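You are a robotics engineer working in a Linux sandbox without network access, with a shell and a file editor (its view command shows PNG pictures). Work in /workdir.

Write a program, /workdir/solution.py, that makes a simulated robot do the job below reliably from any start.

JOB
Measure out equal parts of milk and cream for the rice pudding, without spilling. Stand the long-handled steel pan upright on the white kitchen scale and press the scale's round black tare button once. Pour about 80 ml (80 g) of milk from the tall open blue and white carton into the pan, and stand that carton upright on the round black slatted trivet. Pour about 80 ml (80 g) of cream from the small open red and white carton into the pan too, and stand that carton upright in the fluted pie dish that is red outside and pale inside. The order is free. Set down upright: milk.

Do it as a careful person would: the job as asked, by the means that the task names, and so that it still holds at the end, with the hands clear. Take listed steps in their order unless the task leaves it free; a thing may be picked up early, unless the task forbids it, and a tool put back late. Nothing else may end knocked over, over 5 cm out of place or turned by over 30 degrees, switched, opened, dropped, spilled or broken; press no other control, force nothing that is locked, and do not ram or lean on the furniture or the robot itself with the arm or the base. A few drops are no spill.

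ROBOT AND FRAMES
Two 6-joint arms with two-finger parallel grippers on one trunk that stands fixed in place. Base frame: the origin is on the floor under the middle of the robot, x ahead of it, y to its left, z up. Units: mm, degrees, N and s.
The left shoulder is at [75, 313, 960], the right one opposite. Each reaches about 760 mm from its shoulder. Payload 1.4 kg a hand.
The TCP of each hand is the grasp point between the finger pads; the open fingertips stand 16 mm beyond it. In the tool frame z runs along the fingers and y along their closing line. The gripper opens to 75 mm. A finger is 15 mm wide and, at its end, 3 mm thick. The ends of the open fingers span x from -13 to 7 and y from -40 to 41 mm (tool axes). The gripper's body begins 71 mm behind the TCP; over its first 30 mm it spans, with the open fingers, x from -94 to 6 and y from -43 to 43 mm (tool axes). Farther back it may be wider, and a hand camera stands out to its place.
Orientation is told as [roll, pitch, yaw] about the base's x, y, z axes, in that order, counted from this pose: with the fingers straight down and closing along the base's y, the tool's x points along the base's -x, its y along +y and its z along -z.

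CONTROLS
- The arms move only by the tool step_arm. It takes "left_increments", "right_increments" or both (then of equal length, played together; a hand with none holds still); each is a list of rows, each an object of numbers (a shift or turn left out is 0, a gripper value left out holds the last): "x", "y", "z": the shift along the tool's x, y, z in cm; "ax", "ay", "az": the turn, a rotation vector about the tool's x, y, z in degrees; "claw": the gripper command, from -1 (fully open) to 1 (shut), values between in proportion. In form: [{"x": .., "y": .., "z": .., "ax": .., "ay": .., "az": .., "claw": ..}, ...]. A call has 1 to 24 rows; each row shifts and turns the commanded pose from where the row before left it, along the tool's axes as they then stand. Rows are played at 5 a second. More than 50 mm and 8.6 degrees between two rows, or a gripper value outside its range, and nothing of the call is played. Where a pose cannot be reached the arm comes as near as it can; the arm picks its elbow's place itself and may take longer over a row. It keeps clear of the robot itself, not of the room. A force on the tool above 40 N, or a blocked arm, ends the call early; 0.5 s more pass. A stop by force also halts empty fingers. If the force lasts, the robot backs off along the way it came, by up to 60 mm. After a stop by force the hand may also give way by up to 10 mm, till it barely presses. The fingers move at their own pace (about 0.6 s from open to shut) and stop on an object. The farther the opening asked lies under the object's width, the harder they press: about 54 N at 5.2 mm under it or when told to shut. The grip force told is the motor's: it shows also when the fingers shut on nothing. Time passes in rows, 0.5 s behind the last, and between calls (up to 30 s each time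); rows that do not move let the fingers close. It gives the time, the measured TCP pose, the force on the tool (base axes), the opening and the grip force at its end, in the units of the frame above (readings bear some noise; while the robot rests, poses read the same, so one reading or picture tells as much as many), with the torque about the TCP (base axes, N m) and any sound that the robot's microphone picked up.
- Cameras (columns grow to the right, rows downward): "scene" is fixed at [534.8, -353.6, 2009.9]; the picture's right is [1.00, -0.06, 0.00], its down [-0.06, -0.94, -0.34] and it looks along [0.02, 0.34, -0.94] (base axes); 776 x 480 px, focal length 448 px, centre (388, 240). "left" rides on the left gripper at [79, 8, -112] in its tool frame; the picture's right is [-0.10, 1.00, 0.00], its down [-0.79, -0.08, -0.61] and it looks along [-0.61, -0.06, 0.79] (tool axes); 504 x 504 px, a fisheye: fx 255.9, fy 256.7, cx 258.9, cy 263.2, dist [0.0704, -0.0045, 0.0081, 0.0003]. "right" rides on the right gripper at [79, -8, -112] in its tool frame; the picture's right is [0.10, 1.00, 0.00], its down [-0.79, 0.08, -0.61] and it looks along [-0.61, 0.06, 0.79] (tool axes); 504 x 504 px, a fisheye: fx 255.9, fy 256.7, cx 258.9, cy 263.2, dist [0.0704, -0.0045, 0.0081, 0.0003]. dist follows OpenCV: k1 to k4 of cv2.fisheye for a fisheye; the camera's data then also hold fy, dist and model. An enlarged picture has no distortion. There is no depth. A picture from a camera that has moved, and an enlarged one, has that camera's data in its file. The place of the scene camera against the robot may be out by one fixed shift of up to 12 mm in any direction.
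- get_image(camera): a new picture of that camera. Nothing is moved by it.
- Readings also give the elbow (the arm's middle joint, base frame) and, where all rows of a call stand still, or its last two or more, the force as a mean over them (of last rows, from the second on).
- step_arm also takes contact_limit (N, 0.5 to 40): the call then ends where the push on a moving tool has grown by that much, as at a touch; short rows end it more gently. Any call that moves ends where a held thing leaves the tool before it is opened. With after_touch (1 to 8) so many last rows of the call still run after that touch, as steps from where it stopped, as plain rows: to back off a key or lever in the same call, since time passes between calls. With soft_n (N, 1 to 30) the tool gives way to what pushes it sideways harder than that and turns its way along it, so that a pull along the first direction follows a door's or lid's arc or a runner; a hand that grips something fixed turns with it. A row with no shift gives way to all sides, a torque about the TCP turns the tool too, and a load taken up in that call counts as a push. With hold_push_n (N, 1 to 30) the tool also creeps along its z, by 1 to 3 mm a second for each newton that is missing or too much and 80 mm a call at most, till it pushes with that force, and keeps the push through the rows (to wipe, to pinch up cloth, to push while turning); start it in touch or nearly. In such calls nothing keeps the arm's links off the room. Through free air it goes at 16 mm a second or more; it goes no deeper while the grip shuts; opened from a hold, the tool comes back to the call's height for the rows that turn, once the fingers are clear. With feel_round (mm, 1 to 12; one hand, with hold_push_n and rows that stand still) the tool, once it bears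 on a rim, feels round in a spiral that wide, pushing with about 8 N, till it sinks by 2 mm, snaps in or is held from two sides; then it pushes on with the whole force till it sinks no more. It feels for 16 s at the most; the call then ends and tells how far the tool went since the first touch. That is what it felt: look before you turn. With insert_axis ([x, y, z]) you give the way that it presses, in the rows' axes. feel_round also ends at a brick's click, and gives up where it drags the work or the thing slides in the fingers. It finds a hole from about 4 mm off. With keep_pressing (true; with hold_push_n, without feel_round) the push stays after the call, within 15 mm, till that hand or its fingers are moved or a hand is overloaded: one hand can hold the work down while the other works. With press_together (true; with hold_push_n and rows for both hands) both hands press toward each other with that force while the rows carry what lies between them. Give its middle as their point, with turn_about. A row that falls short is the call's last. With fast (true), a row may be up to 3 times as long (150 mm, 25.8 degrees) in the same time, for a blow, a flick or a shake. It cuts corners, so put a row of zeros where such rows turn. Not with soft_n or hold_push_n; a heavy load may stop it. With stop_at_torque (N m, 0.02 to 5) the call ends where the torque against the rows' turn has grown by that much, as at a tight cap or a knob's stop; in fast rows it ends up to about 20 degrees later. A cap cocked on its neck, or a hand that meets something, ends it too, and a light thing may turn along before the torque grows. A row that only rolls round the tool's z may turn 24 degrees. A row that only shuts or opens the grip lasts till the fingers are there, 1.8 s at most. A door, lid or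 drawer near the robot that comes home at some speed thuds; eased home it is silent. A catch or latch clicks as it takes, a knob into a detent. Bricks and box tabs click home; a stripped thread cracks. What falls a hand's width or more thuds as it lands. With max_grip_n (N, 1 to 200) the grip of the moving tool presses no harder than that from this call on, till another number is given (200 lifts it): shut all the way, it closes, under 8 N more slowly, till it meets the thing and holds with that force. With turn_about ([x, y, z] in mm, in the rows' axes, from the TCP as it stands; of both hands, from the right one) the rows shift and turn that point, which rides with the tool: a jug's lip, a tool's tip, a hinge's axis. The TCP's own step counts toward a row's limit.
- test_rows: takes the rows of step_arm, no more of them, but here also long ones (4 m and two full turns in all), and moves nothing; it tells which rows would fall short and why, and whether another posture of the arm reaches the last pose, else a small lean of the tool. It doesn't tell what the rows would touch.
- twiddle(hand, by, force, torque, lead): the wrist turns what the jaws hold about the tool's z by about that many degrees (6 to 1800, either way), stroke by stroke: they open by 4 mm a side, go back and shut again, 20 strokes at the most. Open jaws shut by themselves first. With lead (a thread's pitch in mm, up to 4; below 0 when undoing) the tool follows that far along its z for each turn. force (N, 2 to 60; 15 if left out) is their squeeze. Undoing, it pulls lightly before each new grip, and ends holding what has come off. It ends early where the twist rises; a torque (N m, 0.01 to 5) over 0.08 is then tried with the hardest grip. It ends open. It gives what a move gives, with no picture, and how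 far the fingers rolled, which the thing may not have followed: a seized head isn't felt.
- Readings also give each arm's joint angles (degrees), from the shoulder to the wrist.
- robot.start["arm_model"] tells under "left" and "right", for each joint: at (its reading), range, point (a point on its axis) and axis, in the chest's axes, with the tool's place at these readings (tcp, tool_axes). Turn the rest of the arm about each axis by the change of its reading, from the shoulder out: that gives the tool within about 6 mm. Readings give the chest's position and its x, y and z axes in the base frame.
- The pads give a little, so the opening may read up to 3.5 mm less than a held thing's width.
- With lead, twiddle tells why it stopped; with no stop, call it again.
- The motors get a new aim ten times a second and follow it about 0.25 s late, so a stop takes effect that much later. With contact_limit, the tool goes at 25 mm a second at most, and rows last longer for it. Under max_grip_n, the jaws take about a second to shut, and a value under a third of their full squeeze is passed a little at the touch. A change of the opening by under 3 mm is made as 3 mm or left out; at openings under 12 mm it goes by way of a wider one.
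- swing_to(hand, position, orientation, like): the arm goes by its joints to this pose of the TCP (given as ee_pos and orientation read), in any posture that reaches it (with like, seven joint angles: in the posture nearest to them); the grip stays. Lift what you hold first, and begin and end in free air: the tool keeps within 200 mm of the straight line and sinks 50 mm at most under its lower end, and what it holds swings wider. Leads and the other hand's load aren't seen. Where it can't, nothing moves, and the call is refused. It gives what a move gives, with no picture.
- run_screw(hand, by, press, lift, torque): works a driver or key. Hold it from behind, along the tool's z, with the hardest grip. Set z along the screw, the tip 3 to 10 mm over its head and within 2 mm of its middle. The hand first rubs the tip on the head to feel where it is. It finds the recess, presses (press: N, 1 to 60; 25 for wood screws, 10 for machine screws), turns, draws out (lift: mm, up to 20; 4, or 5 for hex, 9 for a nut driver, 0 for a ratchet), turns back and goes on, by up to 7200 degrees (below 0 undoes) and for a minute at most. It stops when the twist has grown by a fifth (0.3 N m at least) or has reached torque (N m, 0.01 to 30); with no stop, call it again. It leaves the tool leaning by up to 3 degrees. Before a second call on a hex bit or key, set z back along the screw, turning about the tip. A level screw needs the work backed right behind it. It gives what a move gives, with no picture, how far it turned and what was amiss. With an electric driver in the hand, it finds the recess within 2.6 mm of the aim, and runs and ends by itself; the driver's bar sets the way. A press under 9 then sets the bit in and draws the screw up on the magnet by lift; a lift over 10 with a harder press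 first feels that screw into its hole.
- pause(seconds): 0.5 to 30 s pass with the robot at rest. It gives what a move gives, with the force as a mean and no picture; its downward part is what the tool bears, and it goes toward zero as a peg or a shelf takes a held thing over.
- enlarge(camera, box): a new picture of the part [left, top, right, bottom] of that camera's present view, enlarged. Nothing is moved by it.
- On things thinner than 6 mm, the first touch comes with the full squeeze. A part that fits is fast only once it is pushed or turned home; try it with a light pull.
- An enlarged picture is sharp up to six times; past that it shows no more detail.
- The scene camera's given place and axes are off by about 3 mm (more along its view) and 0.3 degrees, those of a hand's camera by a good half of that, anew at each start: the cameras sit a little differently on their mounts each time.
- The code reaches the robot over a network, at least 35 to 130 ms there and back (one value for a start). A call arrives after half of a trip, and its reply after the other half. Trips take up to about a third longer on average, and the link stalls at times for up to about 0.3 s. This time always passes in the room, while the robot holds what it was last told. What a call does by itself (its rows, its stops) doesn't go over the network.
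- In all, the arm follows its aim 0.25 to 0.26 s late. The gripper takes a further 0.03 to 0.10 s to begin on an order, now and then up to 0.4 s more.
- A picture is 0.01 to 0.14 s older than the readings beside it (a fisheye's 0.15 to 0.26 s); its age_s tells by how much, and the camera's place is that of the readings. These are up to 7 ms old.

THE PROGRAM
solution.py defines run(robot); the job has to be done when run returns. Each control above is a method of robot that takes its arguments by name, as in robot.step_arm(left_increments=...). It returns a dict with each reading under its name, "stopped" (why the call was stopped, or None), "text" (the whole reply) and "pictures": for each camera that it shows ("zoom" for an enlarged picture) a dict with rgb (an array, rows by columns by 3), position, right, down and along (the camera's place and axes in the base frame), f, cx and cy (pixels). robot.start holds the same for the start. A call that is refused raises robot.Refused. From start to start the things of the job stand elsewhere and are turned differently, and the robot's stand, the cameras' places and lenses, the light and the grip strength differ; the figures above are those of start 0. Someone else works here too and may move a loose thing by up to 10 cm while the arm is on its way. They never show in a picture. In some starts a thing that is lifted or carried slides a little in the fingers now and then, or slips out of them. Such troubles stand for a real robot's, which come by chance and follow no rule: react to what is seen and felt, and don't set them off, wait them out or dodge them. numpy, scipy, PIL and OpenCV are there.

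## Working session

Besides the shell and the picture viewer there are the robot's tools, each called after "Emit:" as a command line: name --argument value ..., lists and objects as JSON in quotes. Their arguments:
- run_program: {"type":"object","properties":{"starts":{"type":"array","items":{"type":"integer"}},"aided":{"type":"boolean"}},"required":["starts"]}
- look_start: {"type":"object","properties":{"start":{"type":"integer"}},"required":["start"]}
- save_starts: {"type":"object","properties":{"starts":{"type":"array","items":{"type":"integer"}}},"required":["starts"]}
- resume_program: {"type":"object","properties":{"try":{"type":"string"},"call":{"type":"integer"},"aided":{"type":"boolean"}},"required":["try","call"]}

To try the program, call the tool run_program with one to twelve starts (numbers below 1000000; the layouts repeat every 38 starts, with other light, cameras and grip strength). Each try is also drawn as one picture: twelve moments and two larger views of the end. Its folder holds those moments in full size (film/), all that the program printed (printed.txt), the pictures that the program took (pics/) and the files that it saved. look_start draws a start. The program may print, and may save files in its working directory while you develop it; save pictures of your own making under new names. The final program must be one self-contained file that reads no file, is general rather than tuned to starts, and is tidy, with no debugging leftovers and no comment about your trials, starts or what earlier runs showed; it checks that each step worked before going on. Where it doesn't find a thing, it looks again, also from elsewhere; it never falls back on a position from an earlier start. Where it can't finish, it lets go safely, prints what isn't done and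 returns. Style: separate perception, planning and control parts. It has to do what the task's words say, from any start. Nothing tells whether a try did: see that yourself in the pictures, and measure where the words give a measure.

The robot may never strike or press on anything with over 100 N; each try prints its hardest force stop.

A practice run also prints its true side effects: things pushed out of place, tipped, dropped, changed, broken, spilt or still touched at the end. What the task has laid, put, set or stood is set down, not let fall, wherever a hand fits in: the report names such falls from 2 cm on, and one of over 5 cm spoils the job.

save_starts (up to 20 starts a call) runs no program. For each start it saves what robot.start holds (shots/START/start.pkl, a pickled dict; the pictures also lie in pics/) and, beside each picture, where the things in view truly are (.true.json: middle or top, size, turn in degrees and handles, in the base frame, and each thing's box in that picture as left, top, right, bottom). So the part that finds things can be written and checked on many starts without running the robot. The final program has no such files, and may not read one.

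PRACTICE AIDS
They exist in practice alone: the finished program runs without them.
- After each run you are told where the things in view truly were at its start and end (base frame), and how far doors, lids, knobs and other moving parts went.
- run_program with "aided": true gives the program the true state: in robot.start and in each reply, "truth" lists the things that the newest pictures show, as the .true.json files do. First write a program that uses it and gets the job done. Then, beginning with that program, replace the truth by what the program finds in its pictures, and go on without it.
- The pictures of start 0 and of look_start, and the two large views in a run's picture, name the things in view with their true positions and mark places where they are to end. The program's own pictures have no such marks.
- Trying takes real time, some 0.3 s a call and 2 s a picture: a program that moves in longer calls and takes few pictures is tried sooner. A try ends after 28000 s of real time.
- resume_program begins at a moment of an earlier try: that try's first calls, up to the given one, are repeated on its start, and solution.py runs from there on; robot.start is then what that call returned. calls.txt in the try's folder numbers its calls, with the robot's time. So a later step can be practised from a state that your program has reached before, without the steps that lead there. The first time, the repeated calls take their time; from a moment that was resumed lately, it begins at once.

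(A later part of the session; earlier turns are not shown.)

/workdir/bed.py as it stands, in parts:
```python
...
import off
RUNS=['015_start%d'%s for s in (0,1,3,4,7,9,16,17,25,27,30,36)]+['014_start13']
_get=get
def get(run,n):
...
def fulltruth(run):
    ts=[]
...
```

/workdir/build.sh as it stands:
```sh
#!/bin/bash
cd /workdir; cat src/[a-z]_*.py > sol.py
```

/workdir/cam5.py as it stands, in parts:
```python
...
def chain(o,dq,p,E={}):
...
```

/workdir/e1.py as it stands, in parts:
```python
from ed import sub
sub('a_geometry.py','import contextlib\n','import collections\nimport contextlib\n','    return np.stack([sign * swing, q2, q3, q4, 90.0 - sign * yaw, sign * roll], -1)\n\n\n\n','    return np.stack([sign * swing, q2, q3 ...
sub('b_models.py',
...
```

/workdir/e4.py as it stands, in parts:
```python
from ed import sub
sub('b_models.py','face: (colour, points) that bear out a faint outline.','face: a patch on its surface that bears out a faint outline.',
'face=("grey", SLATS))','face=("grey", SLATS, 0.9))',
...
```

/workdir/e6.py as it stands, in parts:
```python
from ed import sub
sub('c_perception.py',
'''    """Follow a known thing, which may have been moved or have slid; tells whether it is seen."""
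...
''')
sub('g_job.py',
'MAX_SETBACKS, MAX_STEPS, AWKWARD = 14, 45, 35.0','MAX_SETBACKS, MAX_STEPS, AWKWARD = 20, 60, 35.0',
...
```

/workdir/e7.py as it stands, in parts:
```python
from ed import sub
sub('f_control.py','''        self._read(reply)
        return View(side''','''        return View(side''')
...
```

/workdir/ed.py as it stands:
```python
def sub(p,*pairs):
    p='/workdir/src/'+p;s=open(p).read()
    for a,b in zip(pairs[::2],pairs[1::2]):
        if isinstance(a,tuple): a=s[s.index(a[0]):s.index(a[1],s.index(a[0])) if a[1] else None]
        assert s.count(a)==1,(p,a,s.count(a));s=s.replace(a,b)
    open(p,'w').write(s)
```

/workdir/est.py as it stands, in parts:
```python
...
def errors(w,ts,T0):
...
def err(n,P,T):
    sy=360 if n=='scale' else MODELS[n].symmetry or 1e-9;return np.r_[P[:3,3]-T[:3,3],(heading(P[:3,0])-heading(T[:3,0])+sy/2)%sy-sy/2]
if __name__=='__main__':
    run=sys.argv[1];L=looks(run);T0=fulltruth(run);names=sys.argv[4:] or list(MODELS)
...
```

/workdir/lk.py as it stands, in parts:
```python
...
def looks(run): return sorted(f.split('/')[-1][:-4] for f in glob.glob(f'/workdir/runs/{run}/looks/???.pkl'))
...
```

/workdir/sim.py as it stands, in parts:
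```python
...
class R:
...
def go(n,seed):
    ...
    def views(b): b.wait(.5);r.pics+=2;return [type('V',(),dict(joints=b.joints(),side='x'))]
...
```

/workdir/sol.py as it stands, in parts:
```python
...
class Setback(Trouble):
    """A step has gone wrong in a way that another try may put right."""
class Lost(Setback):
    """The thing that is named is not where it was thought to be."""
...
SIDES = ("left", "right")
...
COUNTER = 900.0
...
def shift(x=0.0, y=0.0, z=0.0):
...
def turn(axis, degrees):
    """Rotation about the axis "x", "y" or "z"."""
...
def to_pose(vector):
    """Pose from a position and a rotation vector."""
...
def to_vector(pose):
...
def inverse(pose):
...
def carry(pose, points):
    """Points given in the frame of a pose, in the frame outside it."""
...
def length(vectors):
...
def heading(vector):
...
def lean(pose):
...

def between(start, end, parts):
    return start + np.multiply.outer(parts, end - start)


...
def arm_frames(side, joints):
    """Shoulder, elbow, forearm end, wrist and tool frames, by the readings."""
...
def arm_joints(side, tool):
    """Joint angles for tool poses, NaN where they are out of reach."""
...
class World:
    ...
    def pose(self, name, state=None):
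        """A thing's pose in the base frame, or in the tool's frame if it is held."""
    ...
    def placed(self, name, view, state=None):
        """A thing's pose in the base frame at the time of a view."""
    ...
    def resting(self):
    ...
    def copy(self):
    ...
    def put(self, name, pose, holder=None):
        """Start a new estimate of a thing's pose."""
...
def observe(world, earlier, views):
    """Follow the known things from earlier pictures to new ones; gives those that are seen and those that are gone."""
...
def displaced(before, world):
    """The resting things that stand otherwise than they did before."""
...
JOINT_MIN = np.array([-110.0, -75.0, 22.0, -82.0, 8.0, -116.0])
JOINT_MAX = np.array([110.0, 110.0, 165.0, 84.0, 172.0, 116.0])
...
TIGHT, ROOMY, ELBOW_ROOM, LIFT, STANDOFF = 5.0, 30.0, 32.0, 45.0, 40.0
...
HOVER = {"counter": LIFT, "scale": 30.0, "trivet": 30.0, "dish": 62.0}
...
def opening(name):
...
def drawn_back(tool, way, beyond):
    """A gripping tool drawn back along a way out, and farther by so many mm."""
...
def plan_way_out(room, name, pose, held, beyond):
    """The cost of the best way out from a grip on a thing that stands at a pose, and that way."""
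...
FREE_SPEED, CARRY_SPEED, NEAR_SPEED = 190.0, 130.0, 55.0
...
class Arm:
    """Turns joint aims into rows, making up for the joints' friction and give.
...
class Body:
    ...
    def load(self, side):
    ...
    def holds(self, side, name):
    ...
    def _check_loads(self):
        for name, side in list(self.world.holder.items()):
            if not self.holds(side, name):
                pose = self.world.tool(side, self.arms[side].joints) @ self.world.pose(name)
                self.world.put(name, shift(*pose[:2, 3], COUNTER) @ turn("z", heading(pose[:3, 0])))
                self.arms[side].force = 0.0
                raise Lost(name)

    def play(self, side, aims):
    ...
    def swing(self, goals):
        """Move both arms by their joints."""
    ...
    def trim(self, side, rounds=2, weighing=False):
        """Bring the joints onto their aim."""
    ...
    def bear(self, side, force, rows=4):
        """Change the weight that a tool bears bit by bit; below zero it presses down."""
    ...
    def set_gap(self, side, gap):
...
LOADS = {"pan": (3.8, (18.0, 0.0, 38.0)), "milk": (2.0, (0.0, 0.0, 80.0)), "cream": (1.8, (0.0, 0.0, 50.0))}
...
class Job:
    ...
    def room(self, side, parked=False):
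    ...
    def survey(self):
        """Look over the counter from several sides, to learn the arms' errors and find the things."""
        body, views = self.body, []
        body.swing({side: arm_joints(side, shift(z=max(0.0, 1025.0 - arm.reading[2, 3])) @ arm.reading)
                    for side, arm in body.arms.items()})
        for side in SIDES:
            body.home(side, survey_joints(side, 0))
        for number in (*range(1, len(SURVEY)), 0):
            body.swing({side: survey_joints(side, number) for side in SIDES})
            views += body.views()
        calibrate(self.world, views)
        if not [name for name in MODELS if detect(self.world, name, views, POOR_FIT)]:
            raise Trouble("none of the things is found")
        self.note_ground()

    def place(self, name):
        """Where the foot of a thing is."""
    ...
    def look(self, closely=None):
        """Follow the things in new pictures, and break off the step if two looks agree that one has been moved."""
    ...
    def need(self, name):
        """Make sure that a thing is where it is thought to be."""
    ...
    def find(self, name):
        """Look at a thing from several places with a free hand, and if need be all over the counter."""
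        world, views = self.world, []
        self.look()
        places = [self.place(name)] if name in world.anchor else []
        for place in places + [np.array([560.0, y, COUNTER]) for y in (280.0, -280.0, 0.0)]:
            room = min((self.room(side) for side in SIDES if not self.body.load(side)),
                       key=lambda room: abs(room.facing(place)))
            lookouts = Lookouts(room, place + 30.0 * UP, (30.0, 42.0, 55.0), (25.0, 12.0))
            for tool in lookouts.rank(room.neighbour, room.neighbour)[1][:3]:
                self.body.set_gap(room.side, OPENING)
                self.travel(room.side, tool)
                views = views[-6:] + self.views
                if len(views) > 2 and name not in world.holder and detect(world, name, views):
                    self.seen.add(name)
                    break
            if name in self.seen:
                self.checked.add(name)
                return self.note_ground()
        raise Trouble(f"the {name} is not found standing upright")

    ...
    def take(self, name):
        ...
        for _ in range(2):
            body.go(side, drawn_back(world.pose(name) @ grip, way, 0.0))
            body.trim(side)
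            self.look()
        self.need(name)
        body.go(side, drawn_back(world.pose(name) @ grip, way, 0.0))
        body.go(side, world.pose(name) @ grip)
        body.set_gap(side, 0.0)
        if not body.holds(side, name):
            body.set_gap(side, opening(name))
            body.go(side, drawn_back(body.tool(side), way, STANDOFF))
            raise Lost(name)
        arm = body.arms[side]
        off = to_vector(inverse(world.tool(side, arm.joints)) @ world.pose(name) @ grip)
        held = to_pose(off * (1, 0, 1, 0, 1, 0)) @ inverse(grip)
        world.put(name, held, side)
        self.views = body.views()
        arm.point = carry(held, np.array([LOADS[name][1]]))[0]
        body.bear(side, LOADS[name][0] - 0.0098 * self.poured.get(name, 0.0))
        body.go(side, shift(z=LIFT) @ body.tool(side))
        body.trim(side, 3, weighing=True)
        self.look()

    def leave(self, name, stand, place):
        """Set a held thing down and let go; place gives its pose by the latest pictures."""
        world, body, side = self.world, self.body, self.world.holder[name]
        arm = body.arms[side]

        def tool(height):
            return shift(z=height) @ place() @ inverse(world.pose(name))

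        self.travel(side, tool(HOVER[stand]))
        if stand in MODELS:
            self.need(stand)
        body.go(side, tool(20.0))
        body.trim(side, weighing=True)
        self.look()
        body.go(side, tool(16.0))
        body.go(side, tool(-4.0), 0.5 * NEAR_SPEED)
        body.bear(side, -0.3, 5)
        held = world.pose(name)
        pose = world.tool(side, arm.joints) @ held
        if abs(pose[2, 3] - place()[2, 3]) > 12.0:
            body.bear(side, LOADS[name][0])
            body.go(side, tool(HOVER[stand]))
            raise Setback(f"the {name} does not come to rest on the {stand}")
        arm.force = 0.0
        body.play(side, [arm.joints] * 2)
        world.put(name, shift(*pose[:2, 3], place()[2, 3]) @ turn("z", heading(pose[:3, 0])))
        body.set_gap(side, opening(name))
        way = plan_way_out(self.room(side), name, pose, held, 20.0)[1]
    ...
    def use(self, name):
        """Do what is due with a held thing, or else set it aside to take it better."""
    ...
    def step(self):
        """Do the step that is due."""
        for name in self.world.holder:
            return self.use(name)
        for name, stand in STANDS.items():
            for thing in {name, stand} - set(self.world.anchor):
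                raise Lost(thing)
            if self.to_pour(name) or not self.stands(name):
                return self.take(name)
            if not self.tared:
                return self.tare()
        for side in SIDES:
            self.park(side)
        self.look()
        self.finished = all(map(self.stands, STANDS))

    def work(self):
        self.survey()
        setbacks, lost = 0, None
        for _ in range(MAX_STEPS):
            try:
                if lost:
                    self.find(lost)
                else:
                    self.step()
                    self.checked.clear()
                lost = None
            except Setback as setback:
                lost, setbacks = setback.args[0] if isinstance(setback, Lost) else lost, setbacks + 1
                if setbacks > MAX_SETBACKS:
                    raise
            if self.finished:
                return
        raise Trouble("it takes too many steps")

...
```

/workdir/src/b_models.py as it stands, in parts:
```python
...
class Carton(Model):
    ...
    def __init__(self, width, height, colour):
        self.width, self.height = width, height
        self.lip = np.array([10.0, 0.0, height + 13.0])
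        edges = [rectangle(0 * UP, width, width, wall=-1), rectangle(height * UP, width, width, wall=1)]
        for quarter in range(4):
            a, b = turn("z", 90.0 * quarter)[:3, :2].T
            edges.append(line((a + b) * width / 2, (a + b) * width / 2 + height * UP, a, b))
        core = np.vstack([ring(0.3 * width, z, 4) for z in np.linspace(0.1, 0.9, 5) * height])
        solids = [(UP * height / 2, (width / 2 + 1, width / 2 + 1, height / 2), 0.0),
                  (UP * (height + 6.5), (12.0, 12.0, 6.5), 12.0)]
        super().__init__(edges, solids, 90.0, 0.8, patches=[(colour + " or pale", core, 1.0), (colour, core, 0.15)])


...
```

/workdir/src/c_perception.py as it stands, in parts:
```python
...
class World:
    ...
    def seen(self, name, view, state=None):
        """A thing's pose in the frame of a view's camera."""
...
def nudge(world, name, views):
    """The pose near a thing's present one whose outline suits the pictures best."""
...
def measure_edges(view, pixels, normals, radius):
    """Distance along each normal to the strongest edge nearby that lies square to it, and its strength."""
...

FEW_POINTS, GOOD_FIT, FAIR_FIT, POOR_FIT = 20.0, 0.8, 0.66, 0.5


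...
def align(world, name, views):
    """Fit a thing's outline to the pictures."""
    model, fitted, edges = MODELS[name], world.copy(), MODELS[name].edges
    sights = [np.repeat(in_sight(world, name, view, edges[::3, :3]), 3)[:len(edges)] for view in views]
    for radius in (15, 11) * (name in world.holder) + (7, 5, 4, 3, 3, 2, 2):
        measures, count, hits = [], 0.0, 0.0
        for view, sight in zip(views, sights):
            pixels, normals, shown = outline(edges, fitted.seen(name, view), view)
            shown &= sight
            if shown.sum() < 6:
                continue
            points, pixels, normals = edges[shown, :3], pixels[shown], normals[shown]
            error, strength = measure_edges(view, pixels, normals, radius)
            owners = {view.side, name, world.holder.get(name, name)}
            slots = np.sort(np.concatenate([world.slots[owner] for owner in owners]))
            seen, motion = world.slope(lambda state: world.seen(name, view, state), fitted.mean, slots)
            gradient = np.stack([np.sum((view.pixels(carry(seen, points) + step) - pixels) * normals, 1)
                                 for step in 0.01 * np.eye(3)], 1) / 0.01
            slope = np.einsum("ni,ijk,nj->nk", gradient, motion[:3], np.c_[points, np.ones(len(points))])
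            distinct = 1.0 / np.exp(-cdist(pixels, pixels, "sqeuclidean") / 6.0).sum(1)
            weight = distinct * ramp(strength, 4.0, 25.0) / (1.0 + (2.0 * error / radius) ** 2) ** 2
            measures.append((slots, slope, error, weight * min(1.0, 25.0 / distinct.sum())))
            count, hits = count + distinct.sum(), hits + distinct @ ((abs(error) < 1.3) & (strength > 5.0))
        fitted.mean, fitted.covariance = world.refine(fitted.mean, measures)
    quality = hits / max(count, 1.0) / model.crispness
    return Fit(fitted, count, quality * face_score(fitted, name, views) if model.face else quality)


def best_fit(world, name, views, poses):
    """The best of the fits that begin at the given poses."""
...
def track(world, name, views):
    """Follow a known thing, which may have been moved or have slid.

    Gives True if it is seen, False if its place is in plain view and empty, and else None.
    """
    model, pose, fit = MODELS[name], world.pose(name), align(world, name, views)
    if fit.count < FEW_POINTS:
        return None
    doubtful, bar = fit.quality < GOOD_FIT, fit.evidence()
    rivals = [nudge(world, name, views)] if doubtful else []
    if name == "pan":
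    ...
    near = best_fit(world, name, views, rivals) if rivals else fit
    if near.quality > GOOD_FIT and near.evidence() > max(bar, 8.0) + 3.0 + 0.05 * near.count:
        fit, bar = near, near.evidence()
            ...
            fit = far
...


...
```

View /workdir/v/a.png

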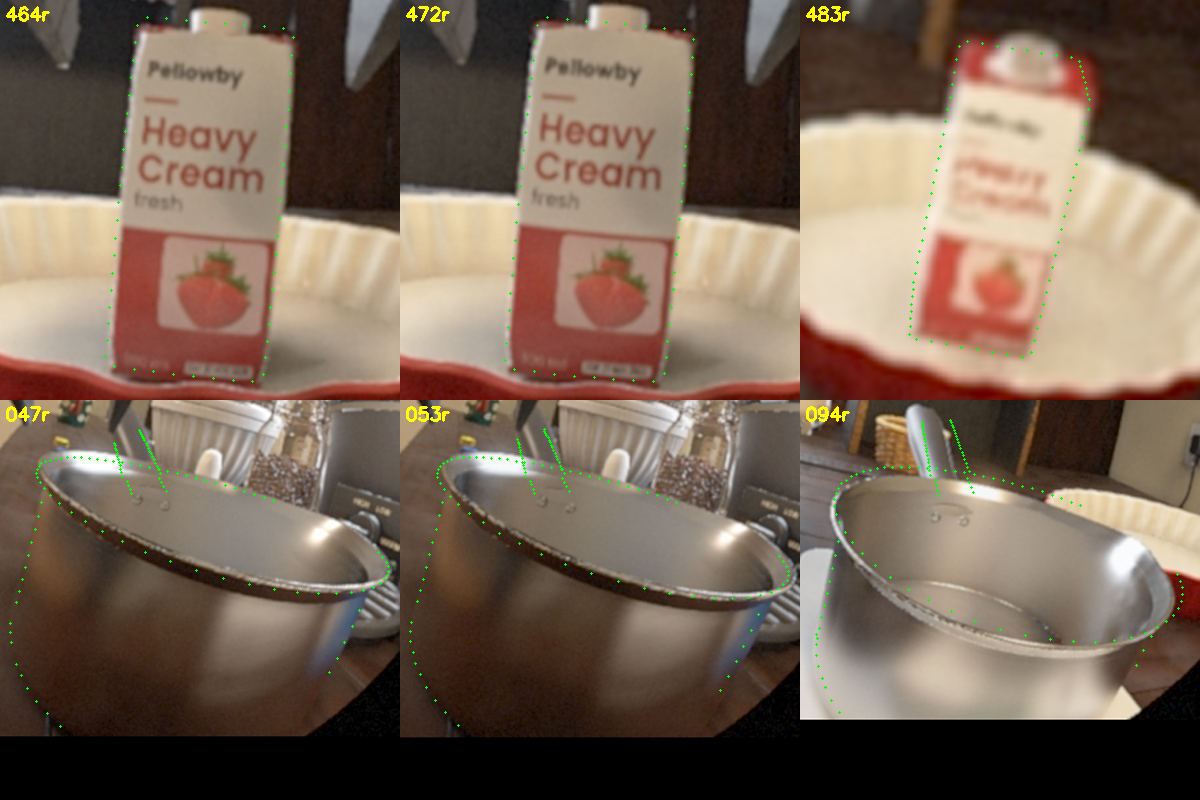

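```bash
cd /workdir && cat t10.py; cat t12.py | head -30
```

```text
from bed import *
cv2.setNumThreads(1)
F=[];al=sol.align
def al2(w,n,v): r=al(w,n,v);F.append((n,r));return r
sol.align=al2
def fs(n): return '/'.join('%d:%.0f'%(f.count,100*f.quality) for k,f in F if k==n)
def dist(n,A,B):
    sy=MODELS[n].symmetry;dy=(heading(A[:3,0])-heading(B[:3,0])+sy/2)%sy-sy/2 if sy else 0
    return length(A[:2,3]-B[:2,3]),abs(dy)
rng=np.random.default_rng(0);C=collections.Counter();mode=sys.argv[2]
for run in RUNS[int(sys.argv[1])::2]:
    L=looks(run)[7:];ev=None
    for i,k in enumerate(L):
        w,V,T=get(run,k);e=ev;ev=V
        if mode=='a':
            if i%2: continue
            b=w.copy();F.clear();seen=observe(w,e or [],V);d=displaced(b,w)
            for n in w.anchor:
                f0=[f for kk,f in F if kk==n]
                if f0 and f0[0].count>=20: C[n,n in seen]+=1
                if f0 and f0[0].count>=70 and n not in seen: print(' unseen',run,k,n,'*'*(n in w.holder),fs(n))
            for n in d:
                P=truth_pose(n,T);print('MOVED',run,k,n,fs(n),ps(b.pose(n)),ps(w.pose(n)),P is not None and ps(P),flush=True)
        else:
            if i%5: continue
            w.drift()
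            for n in w.resting():
                P=truth_pose(n,T);Q=w.pose(n)
                if P is None or dist(n,P,Q)[0]>25 or dist(n,P,Q)[1]>8 or al(w,n,V).count<40 or rng.random()<.4: continue
                a=rng.uniform(0,6.3);d=rng.uniform(30,100);u=w.copy();u.anchor[n]=shift(d*np.cos(a),d*np.sin(a))@u.anchor[n]@turn('z',rng.uniform(-25,25));F.clear()
                ok=track(u,n,V);dd,dy=dist(n,u.pose(n),Q);r='unseen' if not ok else 'found' if dd<10 and dy<8 else 'wrong'
                C[n,r]+=1
                if r=='wrong' or (r=='unseen' and al(w,n,V).count>90): print(r,run,k,n,'d%.0f err %.0f %.0f'%(d,dd,dy),fs(n),'true %d:%.2f'%al(w,n,V)[1:],flush=True)
print(sorted(C.items()))
from bed import *
wrap=sol.wrap
cv2.setNumThreads(1)
F=[];al=sol.align
def al2(w,n,v): r=al(w,n,v);F.append((n,r));return r
sol.align=al2
def fs(n): return '/'.join('%d:%.0f'%(f.count,100*f.quality) for k,f in F if k==n)
rng=np.random.default_rng(0);C=collections.Counter();Q=[]
for run in RUNS[int(sys.argv[1])::2]:
    for k in looks(run)[7::2]:
        w,V,T=get(run,k);P=truth_pose('pan',T);w.drift()
        if P is None or 'pan' not in w.resting(): continue
        y=heading(P[:3,0])-2.5
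        for n in MODELS:
            if n=='pan': break
            if n in w.anchor: track(w,n,V)
        for d in (0,rng.choice([-10,10])):
            u=w.copy();u.anchor['pan']=u.anchor['pan']@turn('z',wrap(y+d-heading(u.pose('pan')[:3,0])));F.clear()
            ok=track(u,'pan',V);e=abs(wrap(heading(u.pose('pan')[:3,0])-y))
            if F[0][1].count<20: continue
            C[abs(d),'unseen' if not ok else 'good' if e<5 else 'same' if e<13 else 'bad']+=1
            if d==0: Q.append(F[0][1].quality)
            if (d==0 and (e>5 or not ok)) or e>13: print(run,k,d,'e%.0f'%e,fs('pan'),flush=True)
print(sorted(C.items()),np.percentile(Q,[2,5,15,50])*100)
```

```bash
cd /workdir && cat > chain.py <<'EOF'
"""replay recorded looks through observe(); chain.py PART [runs]"""
from est import *
import bed
cv2.setNumThreads(1)
F=[];al=sol.align
def al2(w,n,v): r=al(w,n,v);F.append((n,r));return r
sol.align=al2
def fs(n): return '/'.join('%d:%.0f'%(f.count,100*f.quality) for k,f in F if k==n)
def replay(run,E,Q,C,verbose=False):
    L=looks(run)[7:];T0=fulltruth(run);w=None;ev=[];prev=None
    for k in L:
        r,V,ts=get(run,k)
        if w is None: w=r.copy()
        else:
            ch=[n for n in r.anchor if r.holder.get(n)!=w.holder.get(n)]
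            for n in ch: w.put(n,r.pose(n),r.holder.get(n))
            if any(n in r.holder for n in ch): ev=V;continue
        b=w.copy();F.clear();seen,gone=observe(w,ev,V);ev=V
        d=displaced(b,w)+gone
        G,T=errors(w,ts,T0)
        if d: print('ALARM',run,k,[(n,fs(n)) for n in d],flush=True)
        for n in w.anchor:
            f=[x for kk,x in F if kk==n]
            if f and f[0].count>=40:
                Q[n].append(f[0].quality);C[n,n in seen]+=1
                if verbose and n not in seen and f[0].count>60: print(' unseen',run,k,n,fs(n))
            if T[n] is not None and n in seen and lean(w.placed(n,V[0]))<10:
                e=err(n,G@w.placed(n,V[0]),T[n]);E[n+'*'*(n in w.holder)].append((length(e[:2]),abs(e[2]),abs(e[3]) if MODELS[n].symmetry else 0))
if __name__=='__main__':
    from multiprocessing import Pool
    def one(run):
        E,Q,C=collections.defaultdict(list),collections.defaultdict(list),collections.Counter();replay(run,E,Q,C,os.environ.get('V'));return E,Q,C
    R=sys.argv[1:] or ['015_start%d'%s for s in (1,3,4,9,17,25,36)]+['018_start11']
    E,Q,C=collections.defaultdict(list),collections.defaultdict(list),collections.Counter()
    for e,q,c in Pool(2).map(one,R,1):
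        for n in e: E[n]+=e[n]
        for n in q: Q[n]+=q[n]
        C+=c
    for n in sorted(E): print(n,'err50',np.percentile(E[n],50,0),'err90',np.percentile(E[n],90,0),'max',np.max(E[n],0),*(('q2/10/50',np.percentile(Q[n],[2,10,50])*100,'unseen',C[n,False],'of',len(Q[n])) if n in Q else ()))
EOF
time python chain.py
```

```text
ALARM 015_start4 101 [('pan', '134:34/125:49/129:56/126:39/166:35/150:27/126:43/86:24')]
cream err50 [3.3 0.5 0.8] err90 [5.3 0.9 3.3] max [ 9.1  1.2 11.1] q2/10/50 [62.6 76.  96.3] unseen 11 of 252
cream* err50 [3.6 0.9 0.6] err90 [5.8 2.3 1.4] max [8.1 4.2 2.3]
dish err50 [1.8 0.3 0. ] err90 [3.6 0.7 0. ] max [6.4 1.1 0. ] q2/10/50 [ 75.1  86.3 101.3] unseen 0 of 390
milk err50 [4.  0.2 1. ] err90 [6.6 0.4 2.5] max [13.7  0.8  5.2] q2/10/50 [ 78.7  92.2 104. ] unseen 0 of 298
milk* err50 [4.2 1.6 0.7] err90 [7.3 4.  2.3] max [9.3 7.3 3.6]
pan err50 [3.3 1.1 1.4] err90 [5.  1.7 5.2] max [ 8.1  1.8 12.5] q2/10/50 [ 69.9  84.6 102.5] unseen 6 of 426
pan* err50 [ 1.9  1.6 10.6] err90 [ 4.5  3.9 27.5] max [ 6.6  7.7 38. ]
scale err50 [3.  0.2 0.6] err90 [4.2 0.6 1.1] max [6.8 1.6 1.6] q2/10/50 [ 86.4  93.  101.4] unseen 0 of 364
trivet err50 [2.  0.3 0. ] err90 [6.  0.6 0. ] max [10.2  1.   0. ] q2/10/50 [ 65.5  75.1 100.6] unseen 2 of 225
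real	2m25.171s
user	4m41.137s
sys	0m3.131s
```

```bash
cd /workdir && cat > t13.py <<'EOF'
from chain import *
for run in sys.argv[1:]:
    L=looks(run)[7:];T0=fulltruth(run);w=None;ev=[]
    for k in L[:14]:
        r,V,ts=get(run,k)
        if w is None: w=r.copy()
        else:
            ch=[n for n in r.anchor if r.holder.get(n)!=w.holder.get(n)]
            for n in ch: w.put(n,r.pose(n),r.holder.get(n))
            if any(n in r.holder for n in ch): ev=V;continue
        F.clear();seen,gone=observe(w,ev,V);ev=V;G,T=errors(w,ts,T0)
        print(run,k,'pan' in w.holder,fs('pan'),err('pan',G@w.placed('pan',V[0]),T['pan']),err('pan',G@r.placed('pan',V[0]),T['pan']),*[n[:3]+str(err(n,G@w.placed(n,V[0]),T[n])[:2]) for n in w.resting() if n!='pan' and T[n] is not None])
EOF
python t13.py 015_start3 015_start17 018_start11
```

```text
015_start3 036 False 137:110/127:72 [-1.9  0.1 -0.5 -1.8] [-0.9  0.6 -0.5 -2.1] sca[-0.7 -0.9] dis[ 0.7 -1.9] mil[-0.3 -0.3] cre[-1.2 -1.2] tri[-0.   2.8]
015_start3 042 False 131:89/125:95 [-2.1 -0.5 -0.5 -1.7] [-1.8  0.3 -0.5 -1.9] sca[-1.1 -0.9] dis[ 0.9 -1.8] mil[-0.6 -0.4] cre[-1.6 -1.5] tri[0.2 2.7]
015_start3 048 False 133:90/127:90 [-2.1 -0.8 -0.5 -1.4] [-2.2 -0.6 -0.5 -1.7] sca[-1.3 -0.9] dis[ 1.  -1.8] mil[-0.8 -0.5] cre[-1.6 -1.6] tri[0.2 2.7]
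015_start3 062 True 83:89/78:104 [-0.6 -0.6  6.8 11.3] [-2.   1.8  7.7 -3. ] sca[-1.2 -0.1] dis[ 1.1 -1.8] mil[-0.2  0.4] cre[-1.5 -1.8] tri[0.2 1.9]
015_start3 066 True 89:113/88:116 [-1.6 -0.6  3.  11.5] [-1.9 -1.7  3.  -3.5] sca[-1.5 -0.5] dis[ 1.1 -1.5] mil[-0.3  0.4] cre[-2.  -1.9] tri[0.4 2. ]
015_start3 070 True 85:128/87:130 [-1.5 -1.   4.  11.3] [-1.  -0.5  4.8 -3.5] sca[-1.4 -0.5] dis[ 1.1 -1.6] mil[0.5 0.4] cre[-1.7 -1.7] tri[0.3 2.1]
015_start3 074 True 120:94/111:93 [-1.2  0.1  0.8 11.5] [-0.4  1.2  1.7 -2.9] sca[-1.4 -0.2] dis[ 1.1 -1.6] mil[0.9 0.5] cre[-0.5 -1.4] tri[0.3 1.8]
015_start3 078 True 110:82/105:99 [-0.3 -2.4 -0.9 27.5] [-1.4 -1.9 -0.3 -2.2] sca[-2.3 -2.3] dis[ 1.6 -2.3] mil[-0.9 -1. ] cre[-1. -4.] tri[0.7 4.6]
015_start3 084 True 107:96/109:94 [-1.1 -2.1  1.2 27.5] [-1.6 -2.1  2.7 -2. ] sca[-2.4 -2.7] dis[ 1.7 -2.4] mil[-1.2 -1.7] cre[-1.1 -4.7] tri[0.7 5.1]
015_start3 093 False 174:70/170:72/171:71 [-2.9 -1.8 -0.1 -0.4] [-2.4 -2.8 -0.1 -1.1] sca[-2.5 -2.9] dis[ 1.8 -2.8] mil[-0.4 -2.3] cre[-0.2 -5.5] tri[0.7 5.7]
015_start3 097 False 176:99 [-3.1 -1.8 -0.2  0.3] [-3.9 -1.6 -0.2 -0.4] sca[-1.6 -3.6] dis[ 1.3 -2.9] mil[-1.9 -2.6] cre[-0.2 -5.3] tri[0.4 6.5]
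015_start3 101 False 147:100 [-3.1 -2.2 -0.2  0.8] [-3.7 -1.6 -0.3  0.2] sca[-1.8 -3.6] dis[ 1.3 -2.4] mil[-2.5 -2.8] cre[-0.1 -5.4] tri[0.5 6. ]
015_start3 107 False 133:96/133:93 [-4.4  0.  -0.4  0.9] [-2.7  1.7 -0.4  0.7] sca[-3. -1.] dis[1.6 0.5] mil[-4.   0.4] cre[-0.7 -3.5] tri[1.5 0.5]
015_start17 036 False 130:110 [ 0.  -0.  -0.5 -2.2] [-0.2 -0.7 -0.4 -2.4] sca[-0.1 -0.5] dis[-0.   0.1] mil[ 0.6 -0.3] cre[ 1.4 -1.2] tri[0.1 0.4]
015_start17 042 False 123:101 [-0.3 -0.7 -0.5 -2.5] [-0.1 -0.2 -0.5 -2.3] sca[-0.2 -0.6] dis[0.  0.3] mil[ 0.2 -0.6] cre[ 1.5 -1.2] tri[0.2 0.2]
015_start17 048 False 130:97 [-0.6 -1.  -0.5 -2.8] [-0.6 -0.7 -0.5 -2.5] sca[-0.2 -0.7] dis[-0.   0.5] mil[-0.  -0.9] cre[ 1.5 -1.1] tri[0.3 0.2]
015_start17 062 True 86:89/89:103 [ 0.4 -0.7  0.4 11.5] [ 1.7  2.   0.7 -4.8] sca[-0.1 -0.8] dis[-0.1  0.4] mil[ 0.2 -1. ] cre[ 1.7 -1. ] tri[0.2 0.3]
015_start17 066 True 96:103/88:118 [-0.7 -0.2  0.6 25.9] [-1.2 -1.4  1.9 -4.9] sca[ 0.4 -0.5] dis[-0.3  0.5] mil[ 0.1 -1.2] cre[ 0.7 -1.1] tri[-0.   0.1]
015_start17 070 True 108:104/116:97 [-0.1 -0.9  0.8 25.5] [-0.8 -1.3  1.8 -5. ] sca[ 0.4 -0.4] dis[-0.3  0.3] mil[ 0.3 -0.9] cre[ 0.9 -1.2] tri[-0.1  0.1]
015_start17 074 True 142:80/124:100 [ 0.6 -0.2  0.1 37.7] [ 0.2  0.1  1.3 -7.3] sca[ 0.1 -1.7] dis[ 0.  -0.8] mil[-0.3 -2.7] cre[ 1.9 -2.2] tri[-0.1  2.6]
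015_start17 078 True 118:96/125:82 [ 1.1 -1.  -0.2 37.6] [-0.4 -0.6 -0.1 -7.5] sca[-0.1 -1.6] dis[ 0.2 -0.9] mil[ 0.3 -2.9] cre[ 1.8 -2.3] tri[-0.   2.5]
015_start17 083 True 99:86 [ 0.2 -2.  -2.5 38. ] [-2.7 -1.1 -3.2 -7.7] sca[-0.9 -1.9] dis[ 0.5 -0.5] mil[-2.3 -3.5] cre[ 0.9 -3.5] tri[0.4 2.4]
015_start17 089 True 100:89/95:90 [-0.3 -3.6 -3.3 37.9] [-1.9 -4.1 -1.3 -7.7] sca[-1.4 -2.3] dis[ 0.6 -0. ] mil[-2.8 -3.6] cre[ 1.  -3.7] tri[0.8 2.4]
015_start17 098 False 153:60/140:71/140:76/152:55/65:33 [-3.  -2.6 -0.1 -8.4] [-3.  -2.6 -0.1 -8.4] sca[-1.4 -2.3] dis[ 0.7 -0.2] mil[-3.2 -3.9] cre[ 1.3 -4.1] tri[0.7 2.5]
015_start17 102 False 164:84/161:90 [-2.6 -2.1 -0.1 -5.7] [-3.8 -1.8 -0.2 -9.2] sca[-1.  -3.7] dis[ 0.5 -1. ] mil[-2.4 -3.4] cre[ 1.7 -5.3] tri[0.5 4.7]
015_start17 106 False 136:98/129:100 [-3.4 -0.1 -0.2 -5.2] [-3.7  0.6 -0.2 -9.2] sca[-2.  -1.6] dis[0.6 1.9] mil[-3.8 -1.5] cre[ 1.2 -3.6] tri[ 1.4 -0.3]
018_start11 037 False 200:83 [ 2.2 -0.6  0.1 -2.6] [ 2.2 -0.5  0.1 -2.9] dis[-0.4  0.9] mil[ 1.6 -0.9] cre[ 1.8 -0.6] sca[0.4 0. ] tri[ 0. -1.]
018_start11 041 False 198:73/208:48/191:69 [ 2.5 -1.   0.1 -2.4] [ 3.3 -0.2  0.1 -2.7] dis[-1.2  1.4] mil[ 3.  -0.8] cre[ 1.2 -0.2] sca[ 1.4 -0.9] tri[-0.3 -0.5]
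018_start11 047 False 191:63/179:42/189:61/184:35/202:23/219:23/61:33/192:29 [ 2.5 -0.8  0.1 -2.4] [ 2.5 -0.8  0.1 -2.4] dis[-1.3  1.5] mil[ 3.2 -0.7] cre[1.1 0.1] sca[ 1.6 -0.8] tri[-0.3 -0.7]
018_start11 053 False 192:70/190:64/188:64/189:69/214:30/204:33/63:29/224:21 [ 2.8 -1.5  0.1 -2.1] [ 2.3 -0.6  0.1 -2.4] dis[-1.4  1.8] mil[ 3.2 -0.5] cre[1.  0.3] sca[ 1.7 -0.8] tri[-0.3 -1. ]
018_start11 067 True 166:86/178:81 [ 1.8 -0.7  7.7 -2.5] [ 1.8 -1.1  5.5 -3. ] dis[-1.4  2. ] mil[ 3.6 -0.5] cre[0.9 0.4] sca[ 1.7 -0.6] tri[-0.3 -1.4]
018_start11 071 True 154:93/155:92 [ 2.1 -0.3  4.  -2. ] [ 1.4 -2.4  2.8 -2.3] dis[-1.2  1.6] mil[ 1.1 -0.4] cre[0.7 0.7] sca[ 1.3 -1.3] tri[-0.1 -0.4]
018_start11 075 True 148:101 [-0.7 -1.6  2.2 -3. ] [-0.7 -0.6  2.6 -2.3] dis[-0.1  1.4] mil[-3.2 -0. ] cre[ 0.8 -0.5] sca[-0.4 -1.1] tri[ 0.5 -0.3]
018_start11 079 True 115:90/113:78 [-2.   2.1  1.7 -3. ] [-1.9 -0.1  2.2 -3. ] dis[0.3 1.8] mil[-4.   0.2] cre[ 0.1 -0.8] sca[-1.4 -1.5] tri[ 1.1 -0.4]
018_start11 085 True 115:87/113:66 [-2.3  0.8  1.2 -2.5] [-3.6  0.8 -0.1 -2.6] dis[0.8 1.6] mil[-5.4 -0.1] cre[ 0.2 -1.4] sca[-2.  -0.5] tri[ 1.2 -1.1]
018_start11 094 False 157:62/157:62/127:39 [-3.5  0.6 -0.1 -2.4] [-3.5  0.6 -0.1 -2.4] dis[0.9 1.5] mil[-6.1  0.2] cre[ 0.7 -1.7] sca[-2.1 -0.1] tri[ 1.2 -1.5]
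018_start11 098 False 157:66/147:70/127:42 [-3.9  0.5 -0.1 -2.4] [-3.9  0.5 -0.1 -2.4] dis[0.9 1.7] mil[-5.8  0. ] cre[ 0.6 -1.4] sca[-2.2 -0.4] tri[ 1.3 -1.3]
018_start11 105 False 183:77/178:81/178:83 [-3.7 -0.4 -0.2 -1.6] [-3.3  0.5 -0.8  0.6] dis[0.9 1.3] mil[-4.7 -0.4] cre[-0.4 -0.8] sca[-2.1 -0.7] tri[ 1.2 -0.6]
018_start11 109 False 120:107 [-4.3 -0.2 -0.3 -1.6] [-2.2 -0.4 -0.8  0.4] dis[1.  1.8] mil[-4.9 -0.5] cre[ 0.3 -2. ] sca[-2.6 -1.1] tri[ 1.5 -0.8]
```

```bash
cd /workdir && cat > e8.py <<'EOF'
from ed import sub
sub('c_perception.py',
('    rivals = [nudge(world, name, views)] if doubtful else []','    if near.quality > GOOD_FIT'),
'''    near = best_fit(world, name, views, [nudge(world, name, views)]) if doubtful else fit
''')
EOF
python e8.py && ./build.sh && python chain.py && cat > e9.py <<'EOF'
from ed import sub
sub('c_perception.py',
'''            error, strength = measure_edges(view, pixels, normals, radius)
''','''            grain = max(1.0, MODEL_ERROR * view.focus[0] / length(carry(fitted.seen(name, view), points)).mean())
            error, strength = measure_edges(view, pixels, normals, radius * grain)
            error = error / grain
''',
"for step in 0.01 * np.eye(3)], 1) / 0.01\n","for step in 0.01 * np.eye(3)], 1) / 0.01 / grain\n",
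"FEW_POINTS, GOOD_FIT, FAIR_FIT, POOR_FIT = 20.0, 0.8, 0.66, 0.5\n","MODEL_ERROR, FEW_POINTS, GOOD_FIT, FAIR_FIT, POOR_FIT = 1.0, 20.0, 0.8, 0.66, 0.5\n")
EOF
python e9.py && ./build.sh && python chain.py
```

```text
ALARM 015_start4 101 [('pan', '134:34/125:49/126:39/166:35/150:27/126:43/86:24')]
cream err50 [3.2 0.5 0.8] err90 [5.3 0.9 3.3] max [ 9.2  1.2 11.1] q2/10/50 [62.9 76.7 96.3] unseen 11 of 252
cream* err50 [3.7 0.9 0.6] err90 [5.8 2.3 1.5] max [8.5 4.2 2.3]
dish err50 [1.8 0.3 0. ] err90 [3.4 0.6 0. ] max [6.8 1.  0. ] q2/10/50 [ 76.8  86.2 101.2] unseen 0 of 390
milk err50 [4.1 0.2 0.9] err90 [7.3 0.5 2.5] max [13.9  0.7  4.9] q2/10/50 [ 83.6  92.  103.7] unseen 0 of 296
milk* err50 [4.5 1.7 0.7] err90 [7.3 3.6 2.3] max [10.5  7.3  3.6]
pan err50 [3.3 1.  1.8] err90 [5.1 1.6 4.7] max [ 8.1  1.7 12.5] q2/10/50 [ 68.4  83.7 100.8] unseen 8 of 426
pan* err50 [1.9 1.7 6. ] err90 [ 4.5  3.8 11. ] max [ 6.6  7.7 11.4]
scale err50 [3.  0.3 0.6] err90 [4.1 0.7 1. ] max [7.  1.6 1.5] q2/10/50 [ 86.2  92.7 101.4] unseen 0 of 364
trivet err50 [2.1 0.3 0. ] err90 [5.8 0.7 0. ] max [10.4  1.   0. ] q2/10/50 [62.  74.8 99.6] unseen 1 of 224
ALARM 015_start1 066 [('trivet', '52:67/52:84/53:75/53:71')]
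ALARM 015_start1 080 [('trivet', '25:44/24:106/25:107')]
ALARM 015_start4 106 [('pan', '141:69/142:44/161:83/138:45')]
ALARM 015_start4 146 [('pan', '148:56/148:54/131:106')]
cream err50 [3.5 0.5 0.9] err90 [5.3 0.9 3.5] max [14.6  1.2 10.1] q2/10/50 [63.9 78.5 98.4] unseen 8 of 251
cream* err50 [3.5 0.9 0.6] err90 [7.2 2.3 1.3] max [9.7 4.1 1.9]
dish err50 [1.9 0.3 0. ] err90 [4.  0.6 0. ] max [6.7 1.1 0. ] q2/10/50 [ 76.   86.6 101.2] unseen 1 of 390
milk err50 [4.2 0.2 0.9] err90 [7.8 0.4 2.4] max [14.1  0.5  4.9] q2/10/50 [ 84.8  92.9 104.7] unseen 0 of 296
milk* err50 [4.5 1.5 0.5] err90 [8.5 3.6 2.4] max [10.6  6.8  3.7]
pan err50 [3.4 0.9 1.4] err90 [5.  1.5 4.4] max [  8.    1.8 121.3] q2/10/50 [ 68.3  85.  102.4] unseen 4 of 426
pan* err50 [1.8 1.7 6.3] err90 [ 5.9  3.7 10.4] max [15.2  8.6 11.6]
scale err50 [3.1 0.3 0.6] err90 [4.3 0.7 1.1] max [10.5  1.7  1.6] q2/10/50 [ 86.4  94.5 101.6] unseen 0 of 364
trivet err50 [2.1 0.3 0. ] err90 [6.4 0.6 0. ] max [12.8  1.   0. ] q2/10/50 [66.5 78.7 99.8] unseen 2 of 224
```

```bash
cd /workdir && cat > e9.py <<'EOF'
from ed import sub
sub('c_perception.py',
'''            grain = max(1.0, MODEL_ERROR * view.focus[0] / length(carry(fitted.seen(name, view), points)).mean())
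            error, strength = measure_edges(view, pixels, normals, radius * grain)
            error = error / grain
''','''            error, strength = measure_edges(view, pixels, normals, radius)
''',
"for step in 0.01 * np.eye(3)], 1) / 0.01 / grain\n","for step in 0.01 * np.eye(3)], 1) / 0.01\n",
"MODEL_ERROR, FEW_POINTS, GOOD_FIT, FAIR_FIT, POOR_FIT = 1.0, 20.0, 0.8, 0.66, 0.5\n","FEW_POINTS, GOOD_FIT, FAIR_FIT, POOR_FIT = 20.0, 0.8, 0.66, 0.5\n")
sub('b_models.py','solids, 90.0, 0.8, patches','solids, 90.0, 0.76, patches')
EOF
python e9.py && ./build.sh && python est.py 015_start4 85 125 pan && python lk.py 015_start4 092:r 101:r 101:l 106:r 110:r 110:l
```

```text
086 pan* [ -1.   3.   0. -12.] true[584 -224 946|13 1
092 pan* [ -1.   2.   0. -12.] true[587 -219 937|13 1
101 pan [ -4.   2.  -0. -13.] true[589 -218 918|13 0
106 pan [ -5.   1.  -0. -13.] true[589 -218 918|13 0
110 pan [ -5.   0.  -1. -12.] true[589 -218 918|13 0
117 pan [ -4.   0.  -1. -12.] true[589 -218 918|13 0
123 pan [ -4.   1.  -1. -12.] true[589 -218 918|13 0
```

View /workdir/v/a.png

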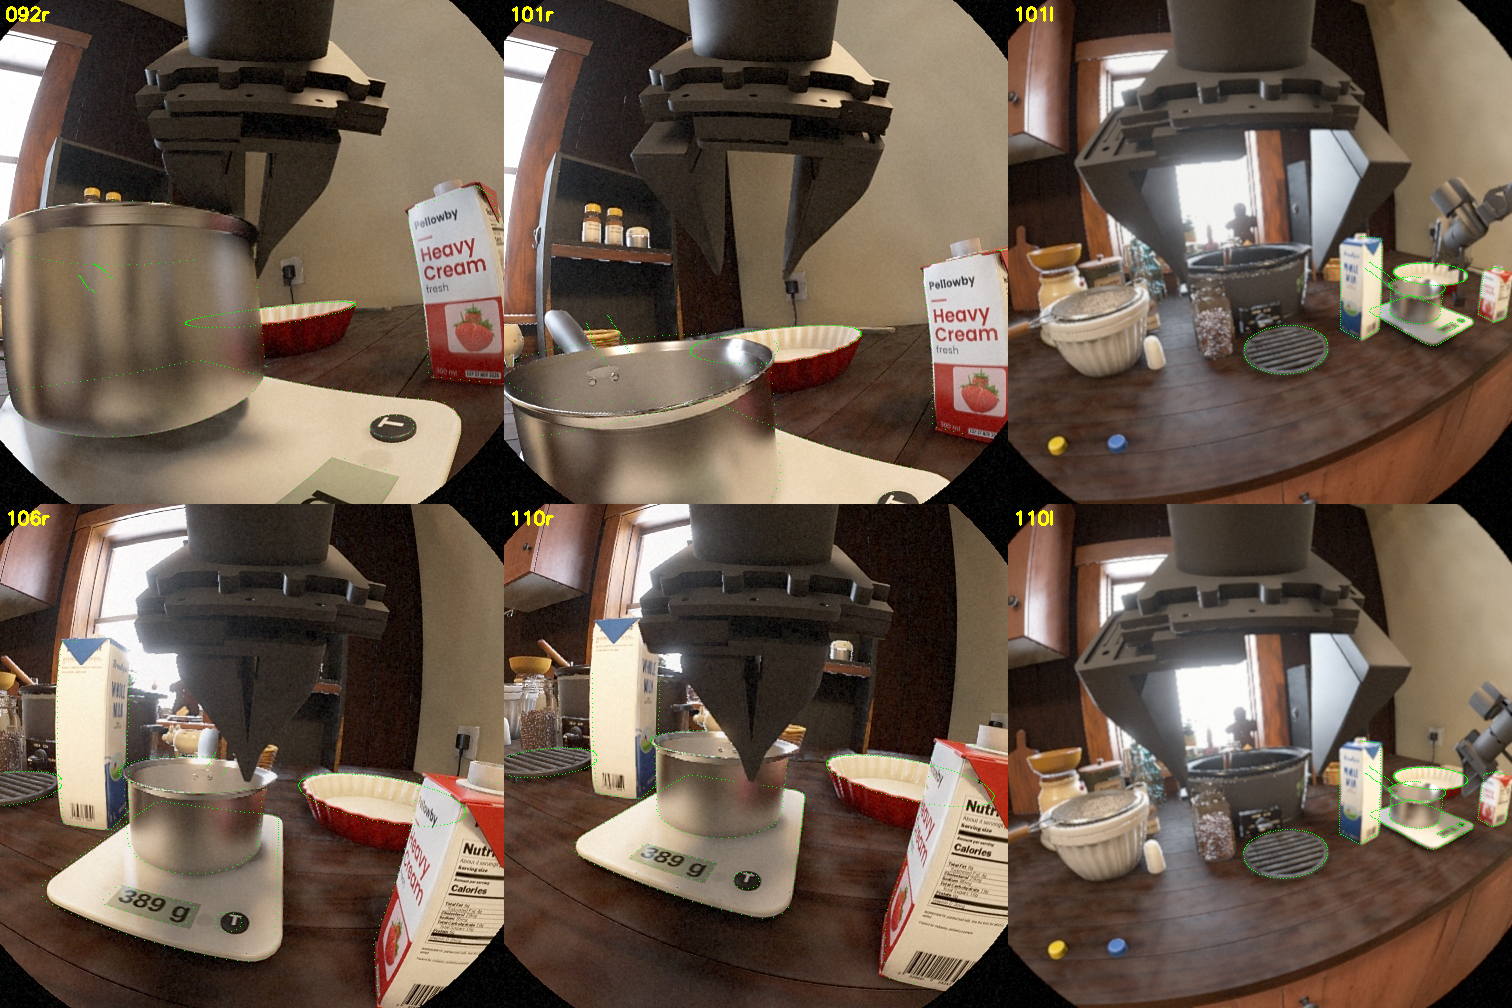

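```bash
cd /workdir && grep -c 'PRI 0:0 ' runs/015_*/log.txt runs/018_start{11,27}/log.txt | tr '\n' ' '; cat > e10.py <<'EOF'
from ed import sub
sub('g_job.py',
'''        body.swing({side: arm_joints(side, shift(z=max(0.0, 1025.0 - arm.reading[2, 3])) @ arm.reading)
                    for side, arm in body.arms.items()})
''','''        raised = {side: shift(z=max(0.0, 1015.0 - arm.reading[2, 3])) @ arm.reading for side, arm in body.arms.items()}
        body.swing({side: arm_joints(side, raised[side]).clip(JOINT_MIN, JOINT_MAX) for side in SIDES})
''',
('''        if not body.holds(side, name):
            body.set_gap''','    def leave('),
'''        if not body.holds(side, name):
            body.set_gap(side, opening(name))
            body.go(side, drawn_back(body.tool(side), way, STANDOFF))
            raise Lost(name)
        off = to_vector(inverse(world.tool(side, body.arms[side].joints)) @ world.pose(name) @ grip)
        self.lift(side, name, to_pose(off * (1, 0, 1, 0, 1, 0)) @ inverse(grip))

    def lift(self, side, name, held):
        """Lift a gripped thing, and put it back if it slips in the fingers."""
        world, body, arm = self.world, self.body, self.body.arms[side]
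        pose, start, gap = world.pose(name), body.tool(side), arm.gap
        world.put(name, held, side)
        self.views = body.views()
        arm.point = carry(held, np.array([LOADS[name][1]]))[0]
        body.bear(side, LOADS[name][0] - 0.0098 * self.poured.get(name, 0.0))
        body.go(side, shift(z=LIFT) @ start)
        body.trim(side, 3, weighing=True)
        self.look()
        slide = to_vector(inverse(held) @ world.pose(name))
        borne = arm.force > 0.5 * LOADS[name][0] if name == "pan" else name in self.seen
        if not (borne and abs(arm.gap - gap) < 2.0 and length(slide[:3]) < 18.0):
            body.go(side, shift(z=min(max(-slide[2], 0.0), LIFT)) @ start, 0.5 * NEAR_SPEED)
            body.bear(side, 0.0)
            self.release(name, pose)
            raise Lost(name)

    def release(self, name, pose):
        """Let go of a held thing that rests at a pose, and draw the hand back."""
        world, body, side, held = self.world, self.body, self.world.holder[name], self.world.pose(name)
        arm = body.arms[side]
        arm.force = 0.0
        body.play(side, [arm.joints] * 2)
        world.put(name, pose)
        body.set_gap(side, opening(name))
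        way = plan_way_out(self.room(side), name, body.tool(side) @ held, held, 20.0)[1]
        body.go(side, drawn_back(body.tool(side), way, 20.0))

''',
('''        held = world.pose(name)
        pose = world.tool(side, arm.joints) @ held
''','''        self.look()
        self.need(name)

    def tare'''),
'''        pose = world.tool(side, body.arms[side].joints) @ world.pose(name)
        if abs(pose[2, 3] - place()[2, 3]) > 12.0:
            body.bear(side, LOADS[name][0])
            body.go(side, tool(HOVER[stand]))
            raise Setback(f"the {name} does not come to rest on the {stand}")
        self.release(name, upright(pose, place()[2, 3]))
''',
'''self.world.holder[name]
        arm = body.arms[side]

        def tool(height):
            return shift(z=height) @ place()''','''self.world.holder[name]

        def tool(height):
            return shift(z=height) @ place()''',
'''        for name in self.world.holder:
            return self.use(name)
''','''        if not len(self.counter):
            return self.survey()
        for name in self.world.holder:
            return self.use(name)
''',
'''        self.survey()
        setbacks, lost''','''        setbacks, lost''')
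sub('f_control.py','self.world.put(name, shift(*pose[:2, 3], COUNTER) @ turn("z", heading(pose[:3, 0])))','self.world.put(name, upright(pose, COUNTER))')
sub('a_geometry.py','def between(','''def upright(pose, height):
    """A pose set straight, with its foot at a height."""
    return shift(*pose[:2, 3], height) @ turn("z", heading(pose[:3, 0]))


def between(''')
EOF
python e10.py && ./build.sh && python sim.py 0 0 7 && python - <<'EOF'
from sol import *
import pickle
for s in (0,7,11,16,27,4):
    st=pickle.load(open(f'shots/{s}/start.pkl','rb'))
    for h in SIDES:
        a=Arm(h,st);q=arm_joints(h,shift(z=max(0,1015-a.reading[2,3]))@a.reading);c=q.clip(JOINT_MIN,JOINT_MAX)
        print(s,h,a.reading[:3,3].round(),q.round(),arm_frames(h,c)[-1][:3,3].round())
EOF
```

```text
runs/015_start0/log.txt:0 runs/015_start1/log.txt:0 runs/015_start16/log.txt:0 runs/015_start17/log.txt:0 runs/015_start25/log.txt:0 runs/015_start27/log.txt:0 runs/015_start3/log.txt:0 runs/015_start30/log.txt:0 runs/015_start36/log.txt:0 runs/015_start4/log.txt:0 runs/015_start7/log.txt:0 runs/015_start9/log.txt:0 runs/018_start11/log.txt:0 runs/018_start27/log.txt:0 0 0 Done: 80 g of milk and 79 g of cream are in the pan.
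    t361 calls 178 pics 204 cpu 8 g159 ['l:pan', 'l:milk', 'r:cream']
7 0 Done: 78 g of milk and 80 g of cream are in the pan.
    t362 calls 173 pics 204 cpu 7 g158 ['l:pan', 'l:milk', 'r:cream']
0 left [317. 547. 886.] [-39.  27.  63.  89.  90. -39.] [ 334.  561. 1013.]
0 right [ 307. -302.  885.] [-0.  4. 92. 83. 90. -0.] [ 307. -302. 1015.]
7 left [305. 556. 887.] [-41.  27.  63.  90.  91. -41.] [ 323.  572. 1013.]
7 right [ 397. -301.  884.] [ 0. 26. 65. 90. 90. -0.] [ 420. -301. 1012.]
11 left [307. 298. 884.] [ 0.  4. 92. 83. 90. -0.] [ 307.  298. 1015.]
11 right [ 300. -246.  884.] [11.  4. 92. 83. 90. 11.] [ 300. -246. 1015.]
16 left [283. 575. 888.] [-46.  26.  65.  89.  90. -46.] [ 297.  590. 1013.]
16 right [ 291. -378.  884.] [-15.   3.  93.  84.  90. -16.] [ 291. -378. 1015.]
27 left [ 309.  303. 1033.] [-0.  5. 87. 87. 91. -0.] [ 322.  303. 1031.]
27 right [ 237. -462. 1034.] [-36.   1.  91.  88.  90. -36.] [ 249. -471. 1033.]
4 left [306. 300. 885.] [ 0.  4. 92. 83. 90. -0.] [ 306.  300. 1015.]
4 right [ 307. -300.  884.] [-0.  4. 92. 83. 90. -0.] [ 307. -300. 1015.]
```

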